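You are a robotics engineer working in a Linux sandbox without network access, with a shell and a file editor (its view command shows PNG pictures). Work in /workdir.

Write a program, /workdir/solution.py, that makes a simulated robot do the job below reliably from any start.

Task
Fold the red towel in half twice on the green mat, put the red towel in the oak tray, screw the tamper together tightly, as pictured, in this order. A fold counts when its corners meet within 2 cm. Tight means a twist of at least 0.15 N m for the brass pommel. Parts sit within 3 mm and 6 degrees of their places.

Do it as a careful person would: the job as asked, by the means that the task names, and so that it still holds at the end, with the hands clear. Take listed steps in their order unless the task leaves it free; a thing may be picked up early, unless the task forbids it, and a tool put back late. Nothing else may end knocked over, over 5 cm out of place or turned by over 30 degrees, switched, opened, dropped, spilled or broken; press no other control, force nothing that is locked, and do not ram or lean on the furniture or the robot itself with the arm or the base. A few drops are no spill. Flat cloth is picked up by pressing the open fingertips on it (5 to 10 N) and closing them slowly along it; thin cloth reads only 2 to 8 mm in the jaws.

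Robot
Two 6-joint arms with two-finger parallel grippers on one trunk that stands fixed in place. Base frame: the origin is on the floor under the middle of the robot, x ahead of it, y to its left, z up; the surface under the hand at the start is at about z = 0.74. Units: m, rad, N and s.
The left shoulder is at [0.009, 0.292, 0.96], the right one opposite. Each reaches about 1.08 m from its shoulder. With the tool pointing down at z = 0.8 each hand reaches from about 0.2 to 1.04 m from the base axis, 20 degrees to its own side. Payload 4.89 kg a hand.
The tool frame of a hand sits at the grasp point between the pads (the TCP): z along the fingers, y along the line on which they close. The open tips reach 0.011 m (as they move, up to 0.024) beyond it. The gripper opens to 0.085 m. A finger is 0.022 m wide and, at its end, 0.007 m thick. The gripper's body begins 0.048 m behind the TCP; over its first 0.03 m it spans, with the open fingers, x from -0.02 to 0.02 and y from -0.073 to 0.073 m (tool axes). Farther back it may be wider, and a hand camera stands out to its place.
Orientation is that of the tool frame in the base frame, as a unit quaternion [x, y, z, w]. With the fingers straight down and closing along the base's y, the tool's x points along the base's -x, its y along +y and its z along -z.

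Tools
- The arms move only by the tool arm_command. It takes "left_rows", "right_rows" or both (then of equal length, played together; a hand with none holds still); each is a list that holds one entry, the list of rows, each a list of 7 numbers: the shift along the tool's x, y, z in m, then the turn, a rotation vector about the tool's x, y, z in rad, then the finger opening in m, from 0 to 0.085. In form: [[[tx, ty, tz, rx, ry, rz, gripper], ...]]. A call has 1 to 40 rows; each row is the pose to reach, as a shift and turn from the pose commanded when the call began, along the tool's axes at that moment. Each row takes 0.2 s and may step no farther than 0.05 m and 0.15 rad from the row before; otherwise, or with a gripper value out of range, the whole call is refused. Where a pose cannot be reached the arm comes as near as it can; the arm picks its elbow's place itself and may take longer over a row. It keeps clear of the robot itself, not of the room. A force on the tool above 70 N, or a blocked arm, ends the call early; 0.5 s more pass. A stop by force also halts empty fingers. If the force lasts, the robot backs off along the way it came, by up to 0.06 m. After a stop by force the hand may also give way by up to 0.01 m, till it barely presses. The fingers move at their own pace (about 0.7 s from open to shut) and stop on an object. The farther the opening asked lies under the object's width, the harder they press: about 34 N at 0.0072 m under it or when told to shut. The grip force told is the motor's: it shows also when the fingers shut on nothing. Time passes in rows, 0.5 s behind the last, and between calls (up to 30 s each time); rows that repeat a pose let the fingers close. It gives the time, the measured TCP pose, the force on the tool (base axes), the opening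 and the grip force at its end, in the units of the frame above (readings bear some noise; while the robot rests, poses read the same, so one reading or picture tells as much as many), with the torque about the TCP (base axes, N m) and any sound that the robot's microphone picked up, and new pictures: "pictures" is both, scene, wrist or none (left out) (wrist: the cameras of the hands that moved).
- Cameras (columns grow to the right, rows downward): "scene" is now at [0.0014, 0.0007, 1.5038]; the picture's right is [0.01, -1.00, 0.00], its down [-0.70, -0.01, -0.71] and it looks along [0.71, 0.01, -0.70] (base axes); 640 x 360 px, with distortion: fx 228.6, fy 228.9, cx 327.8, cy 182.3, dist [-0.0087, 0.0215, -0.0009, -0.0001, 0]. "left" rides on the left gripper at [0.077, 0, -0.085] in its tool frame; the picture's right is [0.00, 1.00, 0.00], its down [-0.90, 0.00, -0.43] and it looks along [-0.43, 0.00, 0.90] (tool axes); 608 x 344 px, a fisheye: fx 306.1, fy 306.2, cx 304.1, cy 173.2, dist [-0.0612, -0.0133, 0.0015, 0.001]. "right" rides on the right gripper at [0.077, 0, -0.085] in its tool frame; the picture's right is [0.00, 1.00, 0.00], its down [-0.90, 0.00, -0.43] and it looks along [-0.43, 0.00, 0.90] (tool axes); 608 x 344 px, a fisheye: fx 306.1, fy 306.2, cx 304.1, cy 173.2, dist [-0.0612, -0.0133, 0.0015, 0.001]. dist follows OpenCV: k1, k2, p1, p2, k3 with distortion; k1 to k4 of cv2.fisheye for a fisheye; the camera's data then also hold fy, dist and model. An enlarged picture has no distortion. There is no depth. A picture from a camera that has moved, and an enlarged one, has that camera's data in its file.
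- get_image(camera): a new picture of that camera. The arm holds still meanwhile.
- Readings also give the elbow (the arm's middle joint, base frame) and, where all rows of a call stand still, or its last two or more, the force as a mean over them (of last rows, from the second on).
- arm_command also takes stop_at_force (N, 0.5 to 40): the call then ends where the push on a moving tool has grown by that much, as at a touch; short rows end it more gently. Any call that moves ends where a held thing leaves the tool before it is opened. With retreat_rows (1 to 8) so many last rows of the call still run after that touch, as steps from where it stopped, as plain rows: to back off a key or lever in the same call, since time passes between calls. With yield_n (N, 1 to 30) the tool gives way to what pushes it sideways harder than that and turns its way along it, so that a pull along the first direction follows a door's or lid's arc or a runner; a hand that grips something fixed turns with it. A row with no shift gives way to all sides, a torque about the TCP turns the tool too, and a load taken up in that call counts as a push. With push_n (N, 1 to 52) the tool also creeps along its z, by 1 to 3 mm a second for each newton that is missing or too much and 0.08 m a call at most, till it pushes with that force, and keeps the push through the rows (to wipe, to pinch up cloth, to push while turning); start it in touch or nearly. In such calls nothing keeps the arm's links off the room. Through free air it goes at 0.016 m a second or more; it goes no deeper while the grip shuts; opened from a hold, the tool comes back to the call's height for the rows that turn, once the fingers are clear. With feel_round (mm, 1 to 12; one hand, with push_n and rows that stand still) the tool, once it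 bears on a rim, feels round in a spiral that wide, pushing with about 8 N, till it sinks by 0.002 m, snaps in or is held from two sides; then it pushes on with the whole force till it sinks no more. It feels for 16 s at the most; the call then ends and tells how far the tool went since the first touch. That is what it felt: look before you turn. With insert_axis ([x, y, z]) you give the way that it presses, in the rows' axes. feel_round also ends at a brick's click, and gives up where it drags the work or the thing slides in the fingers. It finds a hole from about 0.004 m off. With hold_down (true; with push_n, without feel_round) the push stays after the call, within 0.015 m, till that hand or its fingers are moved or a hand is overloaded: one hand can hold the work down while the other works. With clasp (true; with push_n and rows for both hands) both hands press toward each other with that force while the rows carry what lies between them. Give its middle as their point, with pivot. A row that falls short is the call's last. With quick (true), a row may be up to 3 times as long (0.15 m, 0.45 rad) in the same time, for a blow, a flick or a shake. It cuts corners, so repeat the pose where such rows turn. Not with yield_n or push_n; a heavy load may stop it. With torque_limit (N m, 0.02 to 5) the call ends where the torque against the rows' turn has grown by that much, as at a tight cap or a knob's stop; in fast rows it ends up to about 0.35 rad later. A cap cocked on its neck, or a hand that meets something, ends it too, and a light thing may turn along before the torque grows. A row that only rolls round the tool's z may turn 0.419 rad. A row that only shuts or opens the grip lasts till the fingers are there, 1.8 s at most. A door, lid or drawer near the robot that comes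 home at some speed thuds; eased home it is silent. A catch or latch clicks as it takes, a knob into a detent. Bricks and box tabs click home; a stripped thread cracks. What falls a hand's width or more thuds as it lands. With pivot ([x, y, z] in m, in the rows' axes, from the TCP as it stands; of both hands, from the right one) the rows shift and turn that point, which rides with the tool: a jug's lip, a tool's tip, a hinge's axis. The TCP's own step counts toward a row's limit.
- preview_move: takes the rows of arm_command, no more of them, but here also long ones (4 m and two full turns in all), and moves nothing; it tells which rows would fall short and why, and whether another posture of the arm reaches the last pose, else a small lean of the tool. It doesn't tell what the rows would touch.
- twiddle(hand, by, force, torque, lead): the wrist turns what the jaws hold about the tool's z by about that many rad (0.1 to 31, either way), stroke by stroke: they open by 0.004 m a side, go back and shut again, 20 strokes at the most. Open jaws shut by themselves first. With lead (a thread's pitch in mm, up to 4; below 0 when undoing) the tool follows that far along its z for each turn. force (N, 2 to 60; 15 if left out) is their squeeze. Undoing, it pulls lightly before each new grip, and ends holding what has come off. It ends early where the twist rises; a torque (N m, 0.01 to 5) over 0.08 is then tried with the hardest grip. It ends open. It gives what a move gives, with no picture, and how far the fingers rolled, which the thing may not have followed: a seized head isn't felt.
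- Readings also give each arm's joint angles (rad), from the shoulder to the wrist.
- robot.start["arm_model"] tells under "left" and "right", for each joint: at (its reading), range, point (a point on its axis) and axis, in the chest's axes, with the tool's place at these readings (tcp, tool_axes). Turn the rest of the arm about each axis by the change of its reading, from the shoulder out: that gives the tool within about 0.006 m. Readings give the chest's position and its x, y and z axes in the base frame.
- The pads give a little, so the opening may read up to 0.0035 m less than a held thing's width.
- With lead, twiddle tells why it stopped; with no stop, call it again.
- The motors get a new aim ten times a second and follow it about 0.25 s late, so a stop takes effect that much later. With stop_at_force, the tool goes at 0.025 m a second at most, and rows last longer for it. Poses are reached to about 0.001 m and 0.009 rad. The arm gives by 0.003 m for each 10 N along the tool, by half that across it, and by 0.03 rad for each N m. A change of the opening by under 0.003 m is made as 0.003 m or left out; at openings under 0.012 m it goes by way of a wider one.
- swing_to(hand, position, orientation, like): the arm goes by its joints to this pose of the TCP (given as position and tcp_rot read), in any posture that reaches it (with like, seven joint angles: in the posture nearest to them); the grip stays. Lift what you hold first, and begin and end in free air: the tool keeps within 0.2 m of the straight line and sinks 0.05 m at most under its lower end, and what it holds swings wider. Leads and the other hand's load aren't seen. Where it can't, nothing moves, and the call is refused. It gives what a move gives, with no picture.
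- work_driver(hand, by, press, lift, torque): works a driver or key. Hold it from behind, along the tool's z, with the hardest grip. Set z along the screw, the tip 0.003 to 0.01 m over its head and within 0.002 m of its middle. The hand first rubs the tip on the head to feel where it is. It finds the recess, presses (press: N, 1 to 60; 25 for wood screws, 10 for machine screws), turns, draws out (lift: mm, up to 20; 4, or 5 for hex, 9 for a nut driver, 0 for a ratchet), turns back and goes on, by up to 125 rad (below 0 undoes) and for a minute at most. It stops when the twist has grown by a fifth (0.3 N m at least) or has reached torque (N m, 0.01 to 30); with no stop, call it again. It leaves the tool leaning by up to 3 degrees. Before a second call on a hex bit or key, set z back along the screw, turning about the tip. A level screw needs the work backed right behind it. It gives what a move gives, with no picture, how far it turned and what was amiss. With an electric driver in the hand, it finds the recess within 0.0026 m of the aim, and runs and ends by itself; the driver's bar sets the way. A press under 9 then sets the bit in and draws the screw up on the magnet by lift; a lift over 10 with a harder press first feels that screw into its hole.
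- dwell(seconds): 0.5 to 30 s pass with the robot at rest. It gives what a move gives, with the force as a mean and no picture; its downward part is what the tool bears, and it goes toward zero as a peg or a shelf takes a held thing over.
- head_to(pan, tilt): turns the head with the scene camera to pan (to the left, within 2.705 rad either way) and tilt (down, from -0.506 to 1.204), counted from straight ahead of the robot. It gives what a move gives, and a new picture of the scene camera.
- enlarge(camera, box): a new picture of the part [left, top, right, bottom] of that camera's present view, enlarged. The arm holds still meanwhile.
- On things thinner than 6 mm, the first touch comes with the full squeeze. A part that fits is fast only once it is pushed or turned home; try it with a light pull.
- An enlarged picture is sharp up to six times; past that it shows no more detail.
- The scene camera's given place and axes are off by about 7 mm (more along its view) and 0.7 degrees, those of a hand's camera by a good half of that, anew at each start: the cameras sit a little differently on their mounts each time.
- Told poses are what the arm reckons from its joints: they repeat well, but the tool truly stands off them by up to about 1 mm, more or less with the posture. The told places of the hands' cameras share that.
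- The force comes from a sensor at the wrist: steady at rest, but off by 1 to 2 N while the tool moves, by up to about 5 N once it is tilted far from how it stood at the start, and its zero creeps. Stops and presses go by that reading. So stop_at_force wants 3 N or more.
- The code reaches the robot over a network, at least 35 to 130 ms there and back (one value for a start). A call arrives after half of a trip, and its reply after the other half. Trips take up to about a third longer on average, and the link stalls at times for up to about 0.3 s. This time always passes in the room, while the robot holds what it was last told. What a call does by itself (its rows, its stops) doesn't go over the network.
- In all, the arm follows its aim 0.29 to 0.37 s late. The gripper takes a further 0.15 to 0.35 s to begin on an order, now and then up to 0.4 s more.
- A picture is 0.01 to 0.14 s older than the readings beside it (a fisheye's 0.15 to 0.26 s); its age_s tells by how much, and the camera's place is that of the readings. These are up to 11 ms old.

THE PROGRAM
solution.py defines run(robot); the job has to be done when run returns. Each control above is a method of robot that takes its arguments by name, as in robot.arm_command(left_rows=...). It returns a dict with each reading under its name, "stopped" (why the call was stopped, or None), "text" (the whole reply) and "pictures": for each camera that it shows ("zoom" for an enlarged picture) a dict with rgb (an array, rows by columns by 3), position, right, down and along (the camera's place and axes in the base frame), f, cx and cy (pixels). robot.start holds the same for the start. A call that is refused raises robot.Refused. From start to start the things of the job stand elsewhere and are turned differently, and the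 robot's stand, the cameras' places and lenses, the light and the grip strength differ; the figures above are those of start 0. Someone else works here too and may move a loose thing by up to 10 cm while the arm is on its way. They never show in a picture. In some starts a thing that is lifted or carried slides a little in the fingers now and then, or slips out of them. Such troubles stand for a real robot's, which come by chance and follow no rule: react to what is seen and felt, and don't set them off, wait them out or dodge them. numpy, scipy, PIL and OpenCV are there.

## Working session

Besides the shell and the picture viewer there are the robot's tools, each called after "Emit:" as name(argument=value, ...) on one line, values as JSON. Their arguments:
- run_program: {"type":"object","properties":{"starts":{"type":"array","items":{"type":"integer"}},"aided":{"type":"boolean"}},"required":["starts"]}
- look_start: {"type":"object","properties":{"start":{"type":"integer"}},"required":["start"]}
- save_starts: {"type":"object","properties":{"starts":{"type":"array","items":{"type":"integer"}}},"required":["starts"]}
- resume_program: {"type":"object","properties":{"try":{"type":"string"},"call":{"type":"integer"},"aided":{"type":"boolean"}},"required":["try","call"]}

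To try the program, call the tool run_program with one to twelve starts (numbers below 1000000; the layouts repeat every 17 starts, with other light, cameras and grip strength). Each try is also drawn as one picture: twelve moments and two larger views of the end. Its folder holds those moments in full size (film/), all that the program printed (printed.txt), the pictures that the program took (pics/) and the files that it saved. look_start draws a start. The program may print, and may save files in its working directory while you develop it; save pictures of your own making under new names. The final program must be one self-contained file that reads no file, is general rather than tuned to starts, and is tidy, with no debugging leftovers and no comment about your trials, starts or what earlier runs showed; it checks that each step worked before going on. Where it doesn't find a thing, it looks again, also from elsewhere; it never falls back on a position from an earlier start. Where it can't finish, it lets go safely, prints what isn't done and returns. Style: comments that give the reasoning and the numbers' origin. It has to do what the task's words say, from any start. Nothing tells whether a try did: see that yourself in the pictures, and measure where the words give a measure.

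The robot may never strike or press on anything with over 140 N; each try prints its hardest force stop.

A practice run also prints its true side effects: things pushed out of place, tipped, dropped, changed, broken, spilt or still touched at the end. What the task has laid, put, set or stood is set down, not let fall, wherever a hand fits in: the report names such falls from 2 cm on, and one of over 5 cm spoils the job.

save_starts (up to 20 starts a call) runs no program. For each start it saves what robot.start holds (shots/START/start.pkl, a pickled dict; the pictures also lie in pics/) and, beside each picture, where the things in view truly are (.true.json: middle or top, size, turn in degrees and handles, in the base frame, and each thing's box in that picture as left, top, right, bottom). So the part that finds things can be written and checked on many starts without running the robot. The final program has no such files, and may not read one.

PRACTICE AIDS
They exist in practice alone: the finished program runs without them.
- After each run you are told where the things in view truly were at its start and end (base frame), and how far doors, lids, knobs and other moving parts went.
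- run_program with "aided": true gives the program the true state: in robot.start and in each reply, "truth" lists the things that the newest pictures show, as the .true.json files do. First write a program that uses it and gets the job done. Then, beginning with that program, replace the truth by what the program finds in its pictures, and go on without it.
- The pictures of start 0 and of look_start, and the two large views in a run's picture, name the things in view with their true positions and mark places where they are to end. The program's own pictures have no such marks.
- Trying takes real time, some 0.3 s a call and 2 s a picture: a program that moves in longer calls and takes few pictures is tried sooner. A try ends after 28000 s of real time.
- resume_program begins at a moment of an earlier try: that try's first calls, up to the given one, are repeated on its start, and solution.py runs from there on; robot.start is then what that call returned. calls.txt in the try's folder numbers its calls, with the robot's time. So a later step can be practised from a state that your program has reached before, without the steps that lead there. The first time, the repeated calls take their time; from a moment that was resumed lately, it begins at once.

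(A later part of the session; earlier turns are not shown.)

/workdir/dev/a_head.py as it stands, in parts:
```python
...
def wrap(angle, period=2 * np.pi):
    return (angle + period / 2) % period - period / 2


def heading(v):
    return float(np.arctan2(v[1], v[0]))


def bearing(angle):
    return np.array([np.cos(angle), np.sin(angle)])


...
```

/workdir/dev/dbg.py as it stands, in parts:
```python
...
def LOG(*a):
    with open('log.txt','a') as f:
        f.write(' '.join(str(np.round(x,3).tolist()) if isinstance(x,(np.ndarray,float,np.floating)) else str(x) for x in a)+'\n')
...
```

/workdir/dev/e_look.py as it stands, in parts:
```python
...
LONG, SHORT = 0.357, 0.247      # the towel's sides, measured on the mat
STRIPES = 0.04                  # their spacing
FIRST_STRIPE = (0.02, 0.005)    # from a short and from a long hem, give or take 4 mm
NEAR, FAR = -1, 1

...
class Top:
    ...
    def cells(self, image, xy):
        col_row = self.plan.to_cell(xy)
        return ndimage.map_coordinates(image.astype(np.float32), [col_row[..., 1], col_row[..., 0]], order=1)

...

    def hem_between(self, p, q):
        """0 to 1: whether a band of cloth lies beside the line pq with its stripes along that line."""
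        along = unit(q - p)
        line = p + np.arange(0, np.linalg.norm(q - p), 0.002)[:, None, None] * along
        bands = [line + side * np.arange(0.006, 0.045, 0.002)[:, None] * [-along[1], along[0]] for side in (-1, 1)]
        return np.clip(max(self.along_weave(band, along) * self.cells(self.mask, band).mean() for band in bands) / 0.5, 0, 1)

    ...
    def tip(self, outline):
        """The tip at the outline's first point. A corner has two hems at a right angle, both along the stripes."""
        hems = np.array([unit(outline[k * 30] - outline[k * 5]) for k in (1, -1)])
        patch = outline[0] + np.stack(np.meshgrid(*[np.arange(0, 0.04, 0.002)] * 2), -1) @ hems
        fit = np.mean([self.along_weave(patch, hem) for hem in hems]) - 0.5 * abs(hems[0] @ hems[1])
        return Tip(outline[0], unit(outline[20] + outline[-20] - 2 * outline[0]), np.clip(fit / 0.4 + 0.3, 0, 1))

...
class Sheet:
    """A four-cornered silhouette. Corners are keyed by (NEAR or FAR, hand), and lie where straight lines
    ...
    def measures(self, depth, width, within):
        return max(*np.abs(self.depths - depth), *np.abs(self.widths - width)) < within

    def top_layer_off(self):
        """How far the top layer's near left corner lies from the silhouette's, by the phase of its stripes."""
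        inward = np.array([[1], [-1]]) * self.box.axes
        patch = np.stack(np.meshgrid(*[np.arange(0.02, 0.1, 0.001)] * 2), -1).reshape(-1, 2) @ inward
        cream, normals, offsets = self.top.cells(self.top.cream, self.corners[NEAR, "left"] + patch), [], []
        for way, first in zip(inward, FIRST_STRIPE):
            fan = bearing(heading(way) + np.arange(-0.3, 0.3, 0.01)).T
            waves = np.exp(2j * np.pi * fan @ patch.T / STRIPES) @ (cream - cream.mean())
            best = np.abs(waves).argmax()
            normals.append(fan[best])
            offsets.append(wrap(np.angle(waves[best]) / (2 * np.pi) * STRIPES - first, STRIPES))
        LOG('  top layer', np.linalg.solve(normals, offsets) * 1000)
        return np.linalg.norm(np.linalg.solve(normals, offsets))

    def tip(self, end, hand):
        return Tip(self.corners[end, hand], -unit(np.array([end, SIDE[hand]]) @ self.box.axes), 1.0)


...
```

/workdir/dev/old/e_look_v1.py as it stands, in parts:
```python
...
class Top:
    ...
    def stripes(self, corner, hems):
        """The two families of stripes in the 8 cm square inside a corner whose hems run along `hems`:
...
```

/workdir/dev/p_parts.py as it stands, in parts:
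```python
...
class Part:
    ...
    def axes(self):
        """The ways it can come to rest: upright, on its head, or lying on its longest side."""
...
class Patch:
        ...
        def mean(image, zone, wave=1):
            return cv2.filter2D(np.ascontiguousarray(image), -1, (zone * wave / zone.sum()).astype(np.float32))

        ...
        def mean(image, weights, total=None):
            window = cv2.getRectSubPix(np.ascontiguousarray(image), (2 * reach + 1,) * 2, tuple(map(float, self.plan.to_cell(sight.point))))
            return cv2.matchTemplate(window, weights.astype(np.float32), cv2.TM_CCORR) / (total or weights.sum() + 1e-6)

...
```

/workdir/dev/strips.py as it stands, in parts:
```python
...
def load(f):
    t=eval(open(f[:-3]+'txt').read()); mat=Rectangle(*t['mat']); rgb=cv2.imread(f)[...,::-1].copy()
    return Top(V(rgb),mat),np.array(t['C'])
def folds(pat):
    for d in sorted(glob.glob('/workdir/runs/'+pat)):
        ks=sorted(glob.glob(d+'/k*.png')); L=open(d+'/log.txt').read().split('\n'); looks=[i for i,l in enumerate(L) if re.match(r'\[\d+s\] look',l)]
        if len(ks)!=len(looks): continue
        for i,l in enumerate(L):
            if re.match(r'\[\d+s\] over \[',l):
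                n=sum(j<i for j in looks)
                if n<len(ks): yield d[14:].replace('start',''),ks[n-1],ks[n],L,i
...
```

```bash
cd /workdir/dev; cat q_tamper.py
```

```text
# ---------------------------------------------------------------------------- handling the parts

def grip_pose(sight, yaw=0.0, nod=0.0, lift=0.0, gap=None):
    """Puts the part between the pads, 5 mm from their ends, with the fingers at least 2 mm above its floor.
    A nodding finger reaches lowest with one edge, so that side of the pads takes an upright part; one that
    is to be turned over is taken with the other side, which will be the low one afterwards."""
    rot, reach = down(yaw, nod), finger_reach(sight.part.width)
    side = np.clip(0.03 * nod, -0.007, 0.007) if sight.upright else -0.007 * nod
    position = sight.point - rot.apply([side, 0, reach - 0.005])
    lowest = position[2] + rot.apply([[-0.011, 0, reach], [0.011, 0, reach]])[:, 2].min()
    return position + (max(0, sight.floor + 0.002 - lowest) + lift) * UP, rot, gap


def opening(part):
    """Leaves 9 mm a side, three times the cameras' error."""
    return np.clip(part.width + 0.018, 0.036, 0.085)


def shut_on(arms, parts, hand="right"):
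    """Shuts the jaws and tells whether they hold one of these parts. The pads give by up to 3.5 mm;
    a part on its head is met where it is narrower still."""
    arms.go(hand, gap=0, settle=4)
    return any(-0.006 < arms.width(hand) - part.width < 0.002 for part in parts)


def lower(arms, pose, tries=3):
    """Goes gently toward the pose until something is touched, and tells how far short of it that was.
    The force reading is noisy in motion, so a touch counts once it repeats."""
    height = np.inf
    for _ in range(tries):
        stopped = arms.go("right", *pose, step=0.004, stop_at_force=4)["stopped"]
        before, height = height, arms.measured("right")[0][2]
        if not stopped or before - height < 0.003:
            break
    return height - pose[0][2]


def withdraw(arms, gap):
    """Lets go, and rises till the fingertips would pass over the stud."""
    arms.go("right", gap=gap, settle=2)
    arms.go("right", at(arms.pos["right"], max(MAT + 0.125, arms.pos["right"][2])))


def haul(arms, part, *poses):
    """Carries a part through these poses, and checks that it is still in the fingers."""
    for _ in range(2):
        reply = arms.follow(*[{"right": pose} for pose in poses], step=0.03, settle=1)
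        if reply["stopped"]:
            arms.go("right", settle=2)
        if arms.width("right") < 0.6 * part.width:
            raise Mishap(f"the {part.name} slipped out of the fingers")
        if not reply["stopped"]:
            break


def roll(arms, angle, gap, **options):
    """Turns the right hand about its own axis, clockwise from above for a positive angle."""
    shares = np.linspace(0, 1, int(abs(angle) / 0.35) + 2)[1:]
    arms.gap["right"], arms.rot["right"] = gap, arms.rot["right"] * Rot.from_rotvec([0, 0, angle])
    rows = [[0, 0, 0, 0, 0, k * angle, gap] for k in np.r_[shares, 1]]
    return arms.take_reply(arms.robot.arm_command(right_rows=[rows], **options))


def face(arms, yaw):
    """Turns the hand to this yaw by way of yaw 0, the middle of the wrist's range."""
    now = heading(-arms.rot["right"].apply([1, 0, 0]))
    if abs(wrap(yaw) - now) > 2.6:
        arms.go("right", rot=Rot.from_rotvec(-now * UP) * arms.rot["right"])


# ---------------------------------------------------------------------------- assembling the tamper

PARTS = (DISC, COLLAR, GRIP, POMMEL)            # from the bottom up, as the card pictures them
LEVELS = np.array([0.015, 0.025, 0.061, 0.080])    # the stack's shoulder with one to four of them
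LEAD = 0.00125      # the stud is an M8
TIGHT = 0.25        # N m: the 0.15 asked for, with room for the torque reading's noise of 0.03


class Tamper:
    """Builds the tamper on the emptied mat with the right hand. After any mishap it finds the stack
    anew and feels how far it has got, so nothing rests on what an attempt was meant to do."""

    def __init__(self, cell):
        self.cell, self.arms, self.model = cell, cell.arms, cell.arms.model["right"]
        self.axis = None        # where the stud stands
        self.count = 0          # parts in the stack
        self.last = {}          # where each part that has been handled was last known to be
        self.views = []         # the latest overview
        self.found = None       # the latest thing found
        self.doubted = []       # finds that led to a mishap

    def build(self):
        sure = False
        while len(self.doubted) < 14:
            try:
                if not sure:
                    self.stand_stack()
                sure, self.count = True, self.feel_stack()
                if self.count == len(PARTS):
                    return self.screw_down()
                self.put_on(PARTS[self.count])
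            except Mishap as mishap:
                print(f"{mishap}; trying again")
                LOG('MISHAP', mishap)
                withdraw(self.arms, min(self.arms.width("right") + 0.02, 0.085))
                self.doubted.append(self.found)
                sure = False
        raise Trouble("too many attempts went wrong")

    # -- finding

    def overview(self, shift):
        """Four pictures that show the mat and the table to its right, nearly all of it twice."""
        cell, arms, self.views = self.cell, self.arms, []
        arms.go("right", at(arms.pos["right"], max(arms.pos["right"][2], MAT + 0.16)), gap=0.085)
        face(arms, 0)
        for along, across, height in ((-0.08, -0.06, 0.28), (0.1, -0.16, 0.3), (0.05, -0.34, 0.3), (-0.11, -0.3, 0.26)):
            pose = arms.pose("right", at(cell.mat.point(along, across) + shift, TABLE + height), 0, 0.085)
            self.views.append(cell.view("right", arms.go("right", *pose, settle=1, pictures="wrist")["pictures"]["right"]))
        cell.white = np.add(mat_tint(self.views[0].rgb), [0.25, 0.17])      # the mat's own tint, taken off

    def stance(self, sight):
        """The yaw and nod for a grip: jaws across a lying part and clear of the stack, and as upright as
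        the reach allows. The yaw changes with each mishap, in case a finger met a neighbour."""
        ahead = heading(sight.point[:2] - self.model.points[0][:2])
        wish = ahead + (0, 0.8, -0.8, 1.5)[len(self.doubted) % 4]
        yaws = heading(sight.axis) + np.array([0, np.pi]) if sight.lying else ahead + np.arange(-1.6, 1.61, 0.2)
        to_stack = self.axis - sight.point[:2] if self.axis is not None else np.ones(2)
        crowded = 0.03 < np.linalg.norm(to_stack) < 0.11
        choices = [(abs(wrap(yaw - wish)) + 4 * abs(nod) + 8 * crowded * abs(np.sin(yaw - heading(to_stack))), yaw, nod)
                   for yaw in yaws for nod in np.arange(-0.6, 0.61, 0.05)]
        for _, yaw, nod in sorted(choices):
            if all(self.model.reaches(*grip_pose(sight, yaw, nod, lift)[:2]) for lift in (0, 0.1)):
                return yaw, nod
        return None

    def look_closely(self, sight, stance):
        """Brings the open hand over the part and fits it again there; None if it is not there any more."""
        arms, part = self.arms, sight.part
        clear = 0.105 if sight.raised else max(part.height + 0.022, 0.055)
        above = grip_pose(sight, *stance, TABLE + clear - sight.point[2], 0.085)
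        face(arms, stance[0])
        reply = arms.follow({"right": (at(above[0], max(above[0][2], MAT + 0.125)), *above[1:])}, {"right": above},
                            settle=1, pictures="wrist")
        view = self.cell.view("right", reply["pictures"]["right"])
        patch = Patch(view, self.cell.white, part, sight.point[:2], [0.14] * 2, 0.001, sight.raised)
        seen = fit([patch], sight, self.axes(part), 0.02)
        SEEN(self.cell, [view], 'near', [seen])
        return seen if seen.score > (0.3 if part is DISC or sight.raised else 0.5) else None

    def odds(self, sight):
        """A part is likeliest near where it last was, or else near the mat. A find that has led to a
        mishap, such as a washer of the wrong width, counts for less each time."""
        xy, last = sight.point[:2], self.axis if sight.raised else self.last.get(sight.part)
        last, pull = (self.cell.mat.centre, 0.3) if last is None else (last, 0.6)
        doubts = sum(other.part is sight.part and np.linalg.norm(other.point - sight.point) < 0.012 for other in self.doubted)
        return sight.score - pull * np.linalg.norm(xy - last) - 0.2 * doubts

    def axes(self, part):
        """A part that has been handled may have fallen over."""
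        return part.axes() if part in self.last else [UP]

    def find(self, *looks):
        """Looks for any of these (part, how far it is raised), from elsewhere each time."""
        absent = []
        for shift in ((0, 0), (0.03, 0.05), (-0.03, -0.06), (0.08, 0), (0, 0.15)):
            self.overview(shift)
            sights = [sight for part, raised in looks
                      for sight in sightings(self.cell, self.views, part, self.axes(part), raised)
                      if all(np.linalg.norm(sight.point - point) > 0.012 for point in absent)]
            SEEN(self.cell, self.views, 'over', sorted(sights, key=lambda s: -self.odds(s)))
            if sights:
                sight = max(sights, key=self.odds)
                stance = self.stance(sight)
                self.found = stance and self.look_closely(sight, stance)
                if self.found:
                    return self.found
                absent.append(sight.point)
        raise Trouble(f"the {looks[0][0].name} is not to be found within reach")

    def free_spot(self, wish, sight, probes=((0, 0),)):
        """The bare place on the mat nearest to `wish` where the hand can stand upright and turn; the part's
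        own place counts as bare and is preferred. `probes` are offsets that have to be bare as well."""
        mat = self.cell.mat
        plan = Plan(mat.centre, mat.half + 0.02, MAT, 0.004)
        green = np.any([is_green(view.sample(plan.points)) for view in self.views], 0)
        from_own = np.linalg.norm(plan.xy - sight.point[:2], axis=-1)
        taken = morph(~green & (mat.depth(plan.xy) > 0.006) & (from_own > 0.04), cv2.MORPH_OPEN, 1)
        # The hand's body reaches 0.073 m from its axis.
        room = ndimage.distance_transform_edt(~taken) * plan.res if taken.any() else np.ones(taken.shape)
        room = np.min([ndimage.shift(room, np.array(probe) / plan.res, order=0, mode="nearest") for probe in probes], 0)
        cost = (np.linalg.norm(plan.xy - wish, axis=-1) - 0.06 * (from_own < 0.004) + 10 * np.maximum(0.075 - room, 0)
                + 10 * np.maximum(0.065 - mat.depth(plan.xy), 0)
                + 10 * np.maximum(np.linalg.norm(plan.xy - self.model.points[0][:2], axis=-1) - 0.875, 0))
        return plan.xy.reshape(-1, 2)[cost.argmin()]

    # -- moving

    def grip(self, sight, yaw, nod, parts=None):
        """Goes down round the part from above it and shuts the jaws."""
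        arms, parts = self.arms, parts or [sight.part]
        self.last[sight.part] = sight.point[:2]
        gap = max(map(opening, parts))
        arms.go("right", at(grip_pose(sight, yaw, nod)[0], arms.pos["right"][2]), down(yaw, nod), gap, settle=1)
        if lower(arms, grip_pose(sight, yaw, nod)) > 0.003:
            raise Mishap(f"a finger met something beside the {sight.part.name}")
        if not shut_on(arms, parts):
            raise Mishap(f"the {sight.part.name} was not gripped")
        ST(arms, 'gripped', sight.part)

    def shift(self, sight, goal, rot, lift):
        """Carries the gripped part, round the stack if need be, and sets it down as `goal`."""
        arms, part, start = self.arms, sight.part, self.arms.pos["right"]
        end = goal.point - rot.apply(arms.rot["right"].inv().apply(sight.point - start))
        way = [(start + lift * UP, None, None), (end + lift * UP, rot, None), (end + min(lift, 0.01) * UP, rot, None)]
        if self.axis is not None and part is PARTS[min(self.count, 3)]:
            line = np.linspace(start, end, 21)
            k = np.linalg.norm(line[:, :2] - self.axis, axis=1).argmin()
            if 0 < k < 20 and np.linalg.norm(line[k, :2] - self.axis) < 0.1:
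                way.insert(1, (at(self.axis + 0.12 * unit(line[k, :2] - self.axis), line[k, 2] + lift), None, None))
        haul(arms, part, *way)
        self.last[part] = goal.point[:2]
        lower(arms, (end - 0.008 * UP, rot, None), 1)
        ST(arms, 'set down', part)
        withdraw(arms, opening(part))

    def bring(self, sight, spot, lift):
        """Moves a part to a spot on the mat, as it lies, and looks at it there."""
        part = sight.part
        if np.linalg.norm(spot - sight.point[:2]) < 0.008:
            return sight
        yaw, nod = self.stance(sight)
        self.grip(sight, yaw, nod)
        goal = Sight(part, spot, MAT + sight.raised, Rot.from_rotvec(-yaw * UP).apply(sight.axis))
        self.shift(sight, goal, down(0, nod), lift)
        return self.look_again(goal)

    def look_again(self, sight):
        seen = self.look_closely(sight, (0, 0))
        if seen is None:
            raise Mishap(f"the {sight.part.name} is not where it was set down")
        return seen

    def stand_up(self, sight, wish):
        """Turns a fallen part by a quarter: the hand takes it nodding forward and sets it down nodding
        back. That happens across the arm's direction, where both nods are within reach."""
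        yaw = heading(wish - self.model.points[0][:2]) - np.pi / 2
        spot = self.free_spot(wish, sight, [-back * bearing(yaw) for back in (0, 0.06, 0.12)])
        if np.linalg.norm(spot - sight.point[:2]) > 0.008 or (sight.lying and sight.axis[:2] @ bearing(yaw) > -0.95):
            stance = self.stance(sight)
            self.grip(sight, *stance)
            turn = wrap(yaw + np.pi - heading(sight.axis)) if sight.lying else yaw - stance[0]
            goal = Sight(sight.part, spot, MAT, Rot.from_rotvec(turn * UP).apply(sight.axis))
            self.shift(sight, goal, down(stance[0] + turn, stance[1]), 0.03)
            sight = self.look_again(goal)
        if not sight.upright:
            yaw = yaw + wrap(heading(-sight.axis) - yaw, np.pi) if sight.lying else yaw
            tilt = np.arccos(sight.axis[2]) if sight.lying else np.pi / 2
            self.arms.go("right", *grip_pose(sight, yaw, 0.6, 0.06), settle=1)
            self.grip(sight, yaw, 0.6)
            rot = down(yaw, 0.6 - tilt)
            goal = Sight(sight.part, sight.point[:2], MAT, (rot * self.arms.rot["right"].inv()).apply(sight.axis))
            self.shift(sight, goal, rot, 0.025)
            sight = self.look_again(goal)
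        return sight

    def centre(self, sight, parts=None):
        """Two grips at right angles push a round part to a place known to a few tenths of a millimetre.
        Keeps the second grip."""
        arms, parts, places = self.arms, parts or [sight.part], []
        self.grip(sight, np.pi / 2, 0, parts)
        places.append(arms.measured("right")[0][0])
        arms.go("right", gap=max(map(opening, parts)), settle=2)
        arms.go("right", *grip_pose(sight), settle=2)
        if not shut_on(arms, parts):
            raise Mishap(f"the {sight.part.name} was not gripped")
        places.append(arms.measured("right")[0][1])
        ST(arms, 'centred', sight.part)
        return Sight(sight.part, places, sight.floor)

    # -- the stack

    def stand_stack(self):
        """Finds the disc, or the collar on it, brings it to the middle of the mat and centres the stud.
        With the collar on, the stack is drawn along by the collar, since the walnut would come off."""
        looks = [(DISC, 0.0)] * (self.count < 2) + [(COLLAR, LEVELS[0])] * (self.count > 0)
        sight, wish = self.find(*looks), self.cell.mat.point(0.02, 0.04)
        self.axis = None
        sight = self.bring(sight, self.free_spot(wish, sight), 0.048 if sight.part is DISC else 0)
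        self.axis = sight.point[:2]
        self.arms.go("right", at(self.axis, MAT + 0.125))
        self.axis = self.centre(Sight(DISC, self.axis, MAT), [DISC, GRIP]).point[:2]
        withdraw(self.arms, 0.052)

    def shoulder(self):
        """Feels for the stack's top with the fingertips either side of the stud and of the disc's boss."""
        arms, gap = self.arms, 0.022
        tips = at(self.axis, MAT + finger_reach(gap))
        arms.go("right", tips + 0.095 * UP, down(), gap, settle=2)
        height = 0.008 + lower(arms, (tips + 0.008 * UP, None, None))
        ST(arms, f'shoulder {height*1000:.1f}', *PARTS[:self.count + 1])
        withdraw(arms, gap)
        return height

    def feel_stack(self):
        """How many parts the stack has. One that has caught on an edge drops home once it is centred."""
        for _ in range(2):
            height = self.shoulder()
            count = 1 + int(np.abs(LEVELS - height).argmin())
            if abs(LEVELS[count - 1] - height) < 0.0035:
                return count
            if height < LEVELS[0]:
                break
            part = COLLAR if height < 0.045 else GRIP
            self.centre(Sight(part, self.axis, MAT + height - part.height))
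            withdraw(self.arms, opening(part))
        raise Mishap("the stack is not as it should be")

    def put_on(self, part):
        """Fetches the part to the mat, centres it there and lowers it over the stud. It travels low and
        rises only beside the stack, so that it falls little if it slips."""
        arms, sight = self.arms, self.find((part, 0.0))
        wish = self.axis - 0.13 * bearing(heading(self.axis - self.model.points[0][:2]) + 0.3)
        for _ in range(4):
            sight = sight if sight.upright else self.stand_up(sight, wish)
        if not sight.upright:
            raise Mishap(f"the {part.name} does not stand upright")
        loose = max([other.height for other in PARTS[self.count + 1:]], default=0)
        sight = self.centre(self.bring(sight, self.free_spot(wish, sight), loose + 0.012))
        start = arms.pos["right"]
        onto = at(self.axis, MAT) + arms.measured("right")[0] - at(sight.point, sight.floor)
        beside = onto + 0.075 * at(unit(sight.point[:2] - self.axis), 0)
        over = DISC.height + 0.012
        way = [(start + 0.008 * UP, None, None), (beside + 0.012 * UP, None, None), (beside + over * UP, None, None)]
        self.last[part] = beside[:2]
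        haul(arms, part, *way, (onto + over * UP, None, None), (onto + (DISC.height + 0.007) * UP, None, None))
        miss = at((onto - arms.measured("right")[0])[:2], 0)
        seat = LEVELS[self.count] - part.height + 0.003 * (part is POMMEL)
        short = lower(arms, (onto + miss + (seat - 0.006) * UP, None, None), 1) - 0.006
        ST(arms, f'on: short {short*1000:.1f} miss {np.round(miss*1000,1)}', part, DISC)
        if short > 0.004:
            arms.play({"right": [(arms.pos["right"], arms.rot["right"], 0)] * 4}, push_n=10, feel_round=3)
            short = arms.measured("right")[0][2] - onto[2] - seat
            ST(arms, f'felt: short {short*1000:.1f}', part, DISC)
        if seat + short > DISC.height - 0.003:
            haul(arms, part, (onto + over * UP, None, None), *way[::-1])
            lower(arms, (start - 0.008 * UP, None, None), 1)
            raise Mishap(f"the {part.name} did not go over the stud")
        withdraw(arms, opening(part))

    # -- the thread

    def pommel_pose(self, foot, yaw):
        return grip_pose(Sight(POMMEL, self.axis, MAT + foot + 0.001), yaw)[:2]

    def screw_down(self):
        """The pommel needs 3.2 turns to come down its 4 mm. A push of 5 N keeps the disc from turning
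        along until then; what is turned beyond that only takes the whole tamper round."""
        arms, stroke, gap = self.arms, 4.4, 0.046
        arms.go("right", *self.pommel_pose(0.065, 0), gap)
        roll(arms, -stroke / 2, gap)
        for turned in np.arange(5) * stroke:
            arms.go("right", self.pommel_pose(0.065 - turned * LEAD / (2 * np.pi), 0)[0], settle=1)
            if not shut_on(arms, [POMMEL]):
                raise Mishap("the pommel is not on the stud")
            reply = roll(arms, stroke, 0, push_n=5, torque_limit=0.12)
            ST(arms, 'rolled', POMMEL, DISC)
            self.axis = arms.pos["right"][:2]
            arms.go("right", gap=gap, settle=2)
            if reply["stopped"] or turned > 3.5 * stroke:
                break
            roll(arms, -stroke, gap)
        if not self.tighten():
            raise Mishap("the pommel did not come tight")
        if self.shoulder() > LEVELS[2] + 0.0195:
            raise Mishap("the pommel is not down on the walnut")

    def tighten(self):
        """The left hand holds the collar from the side. Once the pommel clamps the stack, that holds the disc."""
        arms = self.arms
        yaw = heading(self.axis - arms.model["left"].points[0][:2])
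        rot = pitched(yaw, 0.8, 0)       # the flattest pitch that keeps the camera off the mat

        def beside(back, lift):
            edge = at(self.axis + (0.01 - back) * bearing(yaw), MAT + 0.008 + lift)
            return {"left": (edge - rot.apply([0.011, 0, finger_reach(COLLAR.width)]), rot, 0.085)}

        face(arms, yaw + np.pi)
        arms.go("right", *self.pommel_pose(LEVELS[2], yaw + np.pi))
        arms.follow(beside(0.12, 0.12), beside(0.06, 0.02))
        arms.follow(beside(0, 0), step=0.01, settle=2)
        tight = False
        if shut_on(arms, [COLLAR], "left"):
            for _ in range(3):
                reply = arms.take_reply(self.cell.robot.twiddle(hand="right", by=8, force=25, torque=TIGHT, lead=LEAD * 1000))
                LOG(reply['text'].split('\n')[-1])
                tight = "rose to the torque" in reply["text"]
                if tight:
                    break
        arms.follow({"left": (None, None, 0.085), "right": (None, None, 0.06)}, settle=3)
        arms.follow(beside(0.06, 0.02), beside(0.14, 0.14), step=0.02)
        withdraw(arms, 0.06)
        face(arms, 0)
        ST(arms, 'tightened', POMMEL, DISC, COLLAR)
        return tight
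```

```bash
cd /workdir/dev; cat strips.py; echo ------; cat reg13.py; echo -----; cat reg11.py; ls
```

```text
import sys,glob,re,ast,numpy as np,cv2,os
sys.path.insert(0,'/workdir'); os.chdir('/tmp')
src=''.join(open(f'/workdir/dev/{f}').read() for f in ('a_head.py','dbg.py','b_motion.py','c_cam.py','d_cell.py','e_look.py'))
exec(src); LOG=lambda *a:None
class V:
    def __init__(s,rgb): s.rgb=rgb
    def sample(s,p): return s.rgb
def load(f):
    t=eval(open(f[:-3]+'txt').read()); mat=Rectangle(*t['mat']); rgb=cv2.imread(f)[...,::-1].copy()
    return Top(V(rgb),mat),np.array(t['C'])
def folds(pat):
    for d in sorted(glob.glob('/workdir/runs/'+pat)):
        ks=sorted(glob.glob(d+'/k*.png')); L=open(d+'/log.txt').read().split('\n'); looks=[i for i,l in enumerate(L) if re.match(r'\[\d+s\] look',l)]
        if len(ks)!=len(looks): continue
        for i,l in enumerate(L):
            if re.match(r'\[\d+s\] over \[',l):
                n=sum(j<i for j in looks)
                if n<len(ks): yield d[14:].replace('start',''),ks[n-1],ks[n],L,i
if __name__=='__main__':
  R=[]
  for name,k1,k2,L,i in folds('06[3-9]_*'):
    top,C=load(k1); s=Sheet(top); row=[]
    for h,ids in (('left',np.argsort(-C[:,1])[:2]),('right',np.argsort(-C[:,1])[2:])):
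        true=C[ids,:2].mean(0); c=s.corners[NEAR,h]; o=top.outline
        near=o[np.linalg.norm(o-c,axis=1).argmin()]
        loc=(o-c)@s.box.axes.T*[1,-SIDE[h]]   # inward positive
        side=loc[(loc[:,0]>0.012)&(loc[:,0]<0.03)&(loc[:,1]<0.04),1].mean(); hem=loc[(loc[:,1]>0.012)&(loc[:,1]<0.03)&(loc[:,0]<0.04),0].mean()
        row+=[*(true-c),*(near-c),hem,-SIDE[h]*side]
    R.append(np.array(row)*1000); print(name.ljust(8),np.round(R[-1]).astype(int))
  R=np.array(R); np.save('/tmp/R.npy',R); print(R.mean(0).round(1)); print(R.std(0).round(1))
  for a,bs in ((0,(2,4)),(1,(3,5)),(6,(8,10)),(7,(9,11))):
    for b in bs:
        p=np.polyfit(R[:,b],R[:,a],1); print(a,b,p.round(2),(R[:,a]-np.polyval(p,R[:,b])).std().round(1))
------
import pickle,numpy as np,io,contextlib
with contextlib.redirect_stdout(io.StringIO()): exec(open('/workdir/dev/reg11.py').read())
D6=pickle.load(open('/tmp/D6.pkl','rb')); assert len(D6)==len(D)
R=[]
for a,b in zip(D,D6):
    ty=wrap(b['ty']+3.7*a['sx']+5,40)-5; tx=b['tx']-3.7*a['sy']; tx2=b['tx']+3.7*a['sy']
    R.append((a['md'],a['name'],tx,tx2,ty,a['Dx'],a['Dy'],b['fin'],1.63*a['ay']+1.62*a['y2']-2.7,1.23*a['x']-5.1))
for r in sorted(R): print(r[1].ljust(8),'md %2.0f fin %3.0f tx %3.0f/%3.0f ty %3.0f |t| %2.0f  D %3.0f %3.0f  pred %3.0f %3.0f |%2.0f|'%(r[0],r[7],r[2],r[3],r[4],np.hypot(r[2]-3,r[4]+2),r[5],r[6],r[9],r[8],np.hypot(r[8],r[9])))
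X=np.array([r[2:7] for r in R]); print(np.corrcoef(X.T).round(2), X.mean(0))
-----
exec(open('/workdir/dev/strips.py').read().split("if __name__")[0])
def md(C): return max(np.linalg.norm((a-b)[:2]) for a,b in itertools.combinations(C,2))
D=[]
def phase(top,origin,axes,xs,ys,k):
    g=np.stack(np.meshgrid(np.arange(*xs,.001),np.arange(*ys,.001)),-1).reshape(-1,2); cr=top.cells(top.cream,origin+g@axes); cr=cr-cr.mean(); mid=g.mean(0)
    an=np.arange(-.3,.3,.005); w=np.exp(2j*np.pi*((g[:,k]-mid[k])+np.outer(an,g[:,1-k]-mid[1-k]))/.0396)@cr; b=np.abs(w).argmax()
    return (np.angle(w[b])/2/np.pi*.0396+mid[k])*1000,an[b]*100
for pat in ('067_*','069_*','074_*','080_*','081_*','086_*'):
  for name,k1,k2,L,i in folds(pat):
    top,C1=load(k1); s=Sheet(top); t2,C2=load(k2); p=Sheet(t2)
    if not s.measures(LONG/2,SHORT,0.015) or not p.measures(LONG/2,SHORT/2,0.015): continue
    ks=sorted(glob.glob(os.path.dirname(k1)+'/k*.png')); t0,C0=load(ks[ks.index(k1)-1]); s0=Sheet(t0)
    ids=[int(np.linalg.norm(C0[:,:2]-q,axis=1).argmin()) for q in s0.corners.values()]
    sx,sy={0:(1,-1),1:(1,1),2:(-1,1),3:(-1,-1)}[ids[0]]
    K=p.corners; ax=unit(K[FAR,'right']-K[NEAR,'right']); axes=np.array([ax,[-ax[1],ax[0]]]); o=K[NEAR,'right']
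    P=(C2[ids,:2]-o)@axes.T*1000; E=P[:2].mean(0)-P[2:].mean(0)
    y,ay=phase(t2,o,axes,(.015,.075),(.012,.105),1); y=wrap(y+3.7*sx,39.6)
    y2,ay2=phase(t2,o,axes,(.06,.16),(.012,.105),1); y2=wrap(y2+3.7*sx,39.6)
    o2=K[FAR,'right']; x,ax_=phase(t2,o2,axes,(-.165,-.07),(.05,.11),0); x=wrap(x-3.7*sy,39.6)
    D.append(dict(name=name,sx=sx,sy=sy,par=1-2*(ids[0]%2),y=y,ay=ay,y2=y2,ay2=ay2,x=x,ax=ax_,w=p.widths[0]*1000-124,d=p.depths[0]*1000-180,dd=(p.depths[0]-p.depths[1])*1000,
      fx=(K[FAR,'left']-o2)@ax*1000,cy=(K[NEAR,'left']-s.corners[NEAR,'left'])@axes[1]*1000,cr=(o-s.corners[NEAR,'left'])@axes[1]*1000+124,b=p.blunt[NEAR,'left']*1000,
      Ex=E[0],Ey=E[1],Dx=P[1,0]-P[3,0],Dy=P[1,1]-P[3,1],md=md(C2)*1000))
A={k:np.array([d[k] for d in D]) for k in D[0]}
pre='sx sy par y ay y2 ay2 x ax w d dd fx cy cr b'.split()
def loo(fs,t):
    X=np.column_stack([A[f] for f in fs]+[np.ones(len(A[t]))]); y=A[t]; H=X@np.linalg.pinv(X)
    return np.sqrt(np.mean(((y-H@y)/(1-np.diag(H)+1e-9))**2)).round(2),np.linalg.lstsq(X,y,rcond=None)[0].round(2)
for t in ('Dy','Ey','Dx','Ex'):
    print(t,len(D),*loo([],t))
    for n in (1,2,3):
        for b in sorted(itertools.combinations(pre,n),key=lambda fs:loo(fs,t)[0])[:2]: print('   ',b,*loo(b,t))
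for d in sorted(D,key=lambda d:d['md']): print(d['name'].ljust(8),*[f"{k} {d[k]:.0f}".ljust(len(k)+4) for k in 'md sx sy Dy Ey y ay y2 w Dx Ex x ax fx'.split()])
a_head.py
accept.py
b_motion.py
base0.py
bias.py
blunt.py
c_cam.py
carry.py
carry2.py
cases.txt
claims
corners.py
cover.py
ctest.py
ctest2.py
ctest3.py
d_cell.py
dbg.py
e_look.py
exp1.py
exp10.txt
exp11.txt
exp12.txt
exp13.txt
exp14.txt
exp15.txt
exp16.txt
exp17.txt
exp18.txt
exp19.txt
exp2.py
exp20.txt
exp3.txt
exp4.txt
exp5.txt
exp6.txt
exp7.txt
exp7_lib.txt
exp8.txt
exp8_lib.txt
exp9.txt
exp9_lib.txt
exputil.py
f_cloth.py
flops.py
g_spread.py
go.sh
h_fold.py
hooks.py
kin.py
ktest.py
means.py
mont.py
near.py
old
outcomes.py
p_parts.py
pinches.py
plib.py
poltest.py
pred.py
ptest.py
ptest2.py
ptest3.py
ptest4.py
ptest5.py
ptop.py
ptop2.py
ptop3.py
ptray.py
q_tamper.py
reg10.py
reg11.py
reg12.py
reg13.py
reg2.py
reg3.py
reg4.py
reg5.py
reg6.py
reg7.py
reg8.py
reg9.py
regress.py
rounds.py
short.py
show.sh
stage2.py
stages.py
stripes.py
strips.py
t_lib.txt
tools.py
tops.py
truth.py
types.py_
variants.txt
vis0.py
weak.py
widths.py
x_common.txt
z_run.py
zz.txt
```

```bash
cd /workdir/dev; cat reg10.py; echo ------; cat reg12.py; echo ----; cat reg9.py; echo; echo ----; cat reg8.py
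```

```text
exec(open('/workdir/dev/strips.py').read().split("if __name__")[0])
G={}
for pat in ('074_*','080_*','081_*','086_*'):
  for name,k1,k2,L,i in folds(pat):
    ks=sorted(glob.glob(os.path.dirname(k1)+'/k*.png')); t0,C0=load(ks[ks.index(k1)-1]); s0=Sheet(t0)
    ids=[int(np.linalg.norm(C0[:,:2]-p,axis=1).argmin()) for p in s0.corners.values()]
    K=np.array(list(s0.corners.values())); out=[]
    u,v=np.meshgrid(np.linspace(-.42,.42,120),np.linspace(-.42,.42,160)); u,v=u.ravel(),v.ravel()
    xy=((.5-u)*(.5+v))[:,None]*K[0]+((.5-u)*(.5-v))[:,None]*K[1]+((.5+u)*(.5+v))[:,None]*K[2]+((.5+u)*(.5-v))[:,None]*K[3]
    cr=t0.cells(t0.cream,xy); cr=cr-cr.mean()
    for c,Lg in ((u,SHORT),(v,LONG)):
        per=np.arange(.036,.044,.0001); w=np.exp(2j*np.pi*np.outer(1/per,c*Lg))@cr; b=np.abs(w).argmax(); out+=[np.angle(w[b])/2/np.pi*per[b]*1000,per[b]*1000]
    G.setdefault(ids[0],[]).append(out)
np.set_printoptions(precision=1,suppress=True,linewidth=200)
for k in sorted(G): g=np.array(G[k]); print(k,len(g),g.mean(0),g.std(0)); print(g[:,0],g[:,2])
------
import pickle,numpy as np,itertools
from scipy import optimize
D=pickle.load(open('/tmp/D8.pkl','rb'))
def md(C): return max(np.linalg.norm((a-b)[:2]) for a,b in itertools.combinations(C,2))
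def raw(d):
    P=d['P'].copy(); E=P[:2].mean(0)-P[2:].mean(0); P[:2]+=np.array([d['ex'],d['ey']])-E; return P
def result(d,f,x):
    P=raw(d); P[:2]-=f(d,x); return md(P)
cl=lambda d:np.clip(d['sl'],-6,16)
models={'current':(lambda d,x:np.array([5-.25*cl(d),3+.9*d['dd']-.3*cl(d)]),1),
 'slant':(lambda d,x:np.array([x[0]+x[1]*cl(d),x[2]+x[3]*d['dd']+x[4]*cl(d)]),5),
 'par':(lambda d,x:np.array([x[0]+x[1]*d['par'],x[2]+x[3]*d['dd']+x[4]*d['par']]),5),
 'par+slant':(lambda d,x:np.array([x[0]+x[1]*d['par']+x[5]*cl(d),x[2]+x[3]*d['dd']+x[4]*d['par']+x[6]*cl(d)]),7),
 'ideal':(lambda d,x:np.array([d['ex'],d['ey']]),1)}
for sel in (lambda d:True,lambda d:d['run']>=74):
  S=[d for d in D if sel(d) and abs(d['dd'])<8.5]
  for n,(f,k) in models.items():
    r=optimize.minimize(lambda x:np.mean([result(d,f,x)**3 for d in S])**(1/3),np.zeros(k),method='Powell'); m=np.array([result(d,f,r.x) for d in S])
    print(n.ljust(10),len(S),r.x.round(2),'mean',m.mean().round(1),'>15',(m>15).sum(),'>18',(m>18).sum(),'>20',(m>20).sum(),np.sort(m)[-9:].astype(int))
----
import pickle,numpy as np,itertools
D=pickle.load(open('/tmp/D8.pkl','rb')); A={k:np.array([d[k] for d in D]) for k in D[0] if k not in 'PLR'}
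pre='sl dd db diag a0 a1 o0 o1 b0 b1 d0 sk mx'.split()
def loo(fs,t):
    X=np.column_stack([A[f] for f in fs]+[np.ones(len(A[t]))]); y=A[t]; H=X@np.linalg.pinv(X)
    return np.sqrt(np.mean(((y-H@y)/(1-np.diag(H)+1e-9))**2)).round(2),np.linalg.lstsq(X,y,rcond=None)[0].round(2)
for t,p in (('par',pre),('ey',pre+['par']),('ex',pre+['par'])):
    print(t,len(D),*loo([],t))
    for n in (1,2,3):
        for b in sorted(itertools.combinations(p,n),key=lambda fs:loo(fs,t)[0])[:3]: print('   ',b,*loo(b,t))

----
exec(open('/workdir/dev/strips.py').read().split("if __name__")[0])
def md(C): return max(np.linalg.norm((a-b)[:2]) for a,b in itertools.combinations(C,2))
D=[]
for pat in ('067_*','069_*','074_*','080_*','081_*','086_*'):
  for name,k1,k2,L,i in folds(pat):
    top,C1=load(k1); s=Sheet(top); t2,C2=load(k2); run=int(name[:3])
    if not s.measures(LONG/2,SHORT,0.015): continue
    r=max(j for j in range(i) if 'ridges' in L[j]); j=max(j for j in range(r) if L[j].startswith('  sheet'))
    ks=sorted(glob.glob(os.path.dirname(k1)+'/k*.png')); t0,C0=load(ks[ks.index(k1)-1]); s0=Sheet(t0)
    ids=[int(np.linalg.norm(C0[:,:2]-p,axis=1).argmin()) for p in s0.corners.values()]
    ax=s.box.axes; P=(C2[ids,:2]@ax.T)*1000; E=P[:2].mean(0)-P[2:].mean(0)
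    if md(C2)>0.03: continue
    sl=np.angle(top.weave.sum()*np.exp(-4j*s.box.yaw))/4; c=np.clip(sl,-0.006,0.016); dd=s.depths[0]-s.depths[1]
    off={67:.001,69:.001,74:.001,80:.004+.85*dd}.get(run,.003+.9*dd-.3*c); sh={67:-.002,69:.003,74:.002,80:.005}.get(run,.005-.25*c)
    K=s0.corners; diag=np.linalg.norm(K[NEAR,'left']-K[FAR,'right'])-np.linalg.norm(K[NEAR,'right']-K[FAR,'left'])
    # stripe directions separately
    def ang(top,sh,way,lo,hi):
        g=np.stack(np.meshgrid(np.arange(lo[0],hi[0],.001),np.arange(lo[1],hi[1],.001)),-1).reshape(-1,2)@sh.box.axes; cr=top.cells(top.cream,sh.box.centre+g)
        an=np.arange(-.15,.15,.002); fan=bearing(heading(sh.box.axes[way])+an).T; return an[np.abs(np.exp(2j*np.pi*fan@g.T/STRIPES)@(cr-cr.mean())).argmax()]*100
    B=s0.blunt
    D.append(dict(name=name,run=run,par=1-2*(ids[0]%2),ex=E[0]+1000*sh,ey=E[1]+1000*off,sl=sl*1000,dd=dd*1000,db=(s.blunt[NEAR,'left']-s.blunt[NEAR,'right'])*1000,diag=diag*1000,
      a0=ang(top,s,0,(-.055,-.1),(.065,.1)),a1=ang(top,s,1,(-.055,-.1),(.065,.1)),o0=ang(t0,s0,0,(-.1,-.16),(.1,.16)),o1=ang(t0,s0,1,(-.1,-.16),(.1,.16)),
      b0=(B[NEAR,'left']-B[NEAR,'right'])*1000,b1=(B[FAR,'left']-B[FAR,'right'])*1000,d0=(s0.depths[0]-s0.depths[1])*1000,
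      sk=((s.corners[NEAR,'left']+s.corners[NEAR,'right']-s.corners[FAR,'left']-s.corners[FAR,'right'])@ax[1])*500,mx=(top.mat.centre[0]-.78)*100,md=md(C2)*1000,P=P))
import pickle; pickle.dump(D,open('/tmp/D8.pkl','wb'))
for d in sorted(D,key=lambda d:(d['par'],d['name'])): print(d['name'].ljust(8),*[f"{k} {d[k]:.{1 if k[0] in 'ao' else 0}f}".ljust(len(k)+4) for k in 'par md ex ey sl dd db diag a0 a1 o0 o1 b0 b1 d0 sk'.split()])
```

```bash
cd /workdir/dev; mkdir -p old/v86 && cp a_head.py dbg.py [b-z]_*.py old/v86/
python3 - <<'E'
import re
s=open('e_look.py').read()
s=s.replace('''STRIPES = 0.04                  # their spacing
FIRST_STRIPE = (0.02, 0.005)    # from a short and from a long hem, give or take 4 mm
''','''STRIPES = 0.04                  # the spacing of its stripes
OFF_CENTRE = 0.0037             # how far the middle stripes lie from its middle, both ways
''')
s=s.replace('''    def hem_between(self, p, q):''','''    def stripes(self, origin, patch, way):
        """The stripes that cross `way` at these offsets from `origin`: their normal, and how far along it one lies."""
        cream, fan = self.cells(self.cream, origin + patch), bearing(heading(way) + np.arange(-0.3, 0.3, 0.01)).T
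        waves = np.exp(2j * np.pi * fan @ patch.T / STRIPES) @ (cream - cream.mean())
        best = np.abs(waves).argmax()
        return fan[best], np.angle(waves[best]) / (2 * np.pi) * STRIPES

    def hem_between(self, p, q):''')
a=s.index('    def top_layer_off(self):'); b=s.index('    def tip(self, end, hand):')
s=s[:a]+'''    def pattern(self):
        """To which side of the open towel's middle its stripes lie (+1 or -1), away from the robot and to the left.
        The far hem stands up a little and looks 3.6 mm farther than it is."""
        middle = np.mean(list(self.corners.values()), 0) - 0.0018 * self.box.axes[0]
        patch = np.stack(np.meshgrid(np.arange(-0.1, 0.1, 0.002), np.arange(-0.15, 0.15, 0.002)), -1).reshape(-1, 2) @ self.box.axes
        LOG('  pattern', np.array([self.top.stripes(middle, patch, way)[1] for way in self.box.axes]) * 1000)
        return np.sign([self.top.stripes(middle, patch, way)[1] for way in self.box.axes])

    def top_layer_off(self, pattern):
        """How far the top layer's near left corner lies from the silhouette's, by the phase of its stripes. That layer was
        the open towel's near right quarter. The silhouette reaches 4 mm beyond a corner that lies well."""
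        inward = np.array([[1], [-1]]) * self.box.axes
        patch = np.stack(np.meshgrid(*[np.arange(0.02, 0.1, 0.001)] * 2), -1).reshape(-1, 2) @ inward
        normals, found = zip(*(self.top.stripes(self.corners[NEAR, "left"], patch, way) for way in inward))
        due = np.array([LONG, SHORT]) / 2 + OFF_CENTRE * pattern[::-1] + 0.004
        LOG('  top layer', np.linalg.solve(normals, wrap(found - due, STRIPES)) * 1000)
        return np.linalg.norm(np.linalg.solve(normals, wrap(found - due, STRIPES)))

'''+s[b:]
open('e_look.py','w').write(s)
E
cat > reg14.py <<'E'
exec(open('/workdir/dev/strips.py').read().split("if __name__")[0])
def md(C): return max(np.linalg.norm((a-b)[:2]) for a,b in itertools.combinations(C,2))
import sys
R=[]
for pat in sys.argv[1:]:
  for name,k1,k2,L,i in folds(pat):
    top,C1=load(k1); s=Sheet(top); t2,C2=load(k2); p=Sheet(t2)
    ks=sorted(glob.glob(os.path.dirname(k1)+'/k*.png')); t0,C0=load(ks[ks.index(k1)-1]); s0=Sheet(t0)
    ids=[int(np.linalg.norm(C0[:,:2]-q,axis=1).argmin()) for q in s0.corners.values()]
    true={0:(1,-1),1:(1,1),2:(-1,1),3:(-1,-1)}[ids[0]]
    got=[]; LOG=lambda *a:got.append(a[1]) if a[0] in('  pattern','  top layer') else None
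    pt=s0.pattern(); off=p.top_layer_off(pt); LOG=lambda *a:None
    R.append((md(C2)*1000,name,true,pt,got[0],got[1],off*1000,p.measures(LONG/2,SHORT/2,0.015),p.blunt[NEAR,'left']*1000))
for r in sorted(R,key=lambda r:r[0]): print(r[1].ljust(8),'md %2.0f'%r[0],'OK ' if tuple(r[3])==r[2] else 'BAD',r[4].round(1),'t',r[5].round(0),'|%2.0f|'%r[6],r[7],'b%.0f'%r[8])
E
python3 reg14.py '074_*' '080_*' '081_*' '086_*'
```

```text
081_187  md  2 OK  [ 7.3 -3.4] t [-3.  2.] | 4| True b3
081_191  md  5 OK  [ 2.6 -4.2] t [-4.  1.] | 4| True b5
074_171  md  6 OK  [-3.3  3.6] t [1. 0.] | 1| True b11
080_184  md  7 OK  [-3.3 -3.7] t [2. 7.] | 7| True b8
081_192  md  9 OK  [ 6. -6.] t [-1.  1.] | 2| True b6
074_167  md  9 OK  [ 3.7 -5.2] t [ 2. -2.] | 3| True b8
080_177  md  9 OK  [ 0.7 -2.6] t [3. 2.] | 4| True b9
074_165  md 10 OK  [-6.3 -3. ] t [-1.  6.] | 6| True b8
081_195  md 10 OK  [-5.1 -2.8] t [2. 9.] | 9| True b8
074_161  md 11 OK  [4.  1.5] t [-0.  8.] | 8| True b7
081_190  md 11 OK  [-4.8 -3.8] t [-0.  1.] | 1| True b8
080_175  md 12 OK  [ 3.8 -2.9] t [-5. -2.] | 6| True b8
080_179  md 13 OK  [ 4.4 -3.3] t [-4. -4.] | 6| True b10
074_166  md 14 OK  [ 3.2 -4.8] t [-1. -5.] | 5| True b10
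086_203  md 14 OK  [-3.1 -2.9] t [-4. 10.] |10| True b2
086_202  md 14 OK  [ 5.2 -3.7] t [ 1. -5.] | 5| True b12
081_186  md 15 OK  [-2.6 -2.5] t [-1.  9.] | 9| True b8
086_210  md 15 OK  [ 4.1 -6.7] t [ 4. -6.] | 7| True b9
080_176  md 15 OK  [ 4.8 -7.4] t [ 8. -6.] |10| True b15
074_169  md 16 OK  [ 3.4 -3. ] t [ -2. -11.] |11| True b7
086_204  md 16 OK  [4.6 3.7] t [5. 6.] | 8| True b11
086_199  md 16 OK  [ 4.  -4.5] t [-4. -6.] | 7| True b5
080_173  md 16 OK  [-4.3 -1.7] t [-8.  5.] | 9| True b2
086_201  md 16 OK  [ 2.7 -4.8] t [ -5. -14.] |14| True b10
080_180  md 16 OK  [-4.3 -3.9] t [7. 5.] | 9| True b14
074_163  md 17 OK  [ 3.1 -2.5] t [-3.  1.] | 3| True b3
080_178  md 18 OK  [ 6.  -3.7] t [ -5. -11.] |12| True b9
086_198  md 18 OK  [ 4.5 -4.1] t [8. 3.] | 9| True b5
086_201  md 18 OK  [ 2.9 -5.2] t [3. 0.] | 3| True b8
086_197  md 19 OK  [ 0.1 -2.3] t [ -7. -11.] |13| True b12
080_183  md 19 OK  [ 3.1 -4.5] t [ -6. -13.] |15| True b8
074_160  md 20 OK  [-3.2 -4.9] t [-4.  2.] | 4| True b11
086_197  md 21 OK  [-2.8  3.8] t [12. -4.] |13| True b13
074_164  md 22 OK  [-3.7 -3.1] t [10.  5.] |11| True b15
086_200  md 24 OK  [-4.1 -3.2] t [ -3. -13.] |13| True b6
080_182  md 24 OK  [ 1.6 -3.1] t [-5.  3.] | 6| True b6
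080_181  md 25 OK  [ 3.8 -2.5] t [ -7. -15.] |17| True b13
086_185  md 26 OK  [-1.7 -3.2] t [5. 5.] | 7| True b16
074_172  md 26 OK  [-3.4 -3.2] t [ 7. 16.] |17| True b10
081_193  md 34 OK  [-5.3 -2.7] t [  6. -14.] |15| True b23
086_205  md 44 OK  [-5.2  3.1] t [6. 3.] | 7| False b24
```

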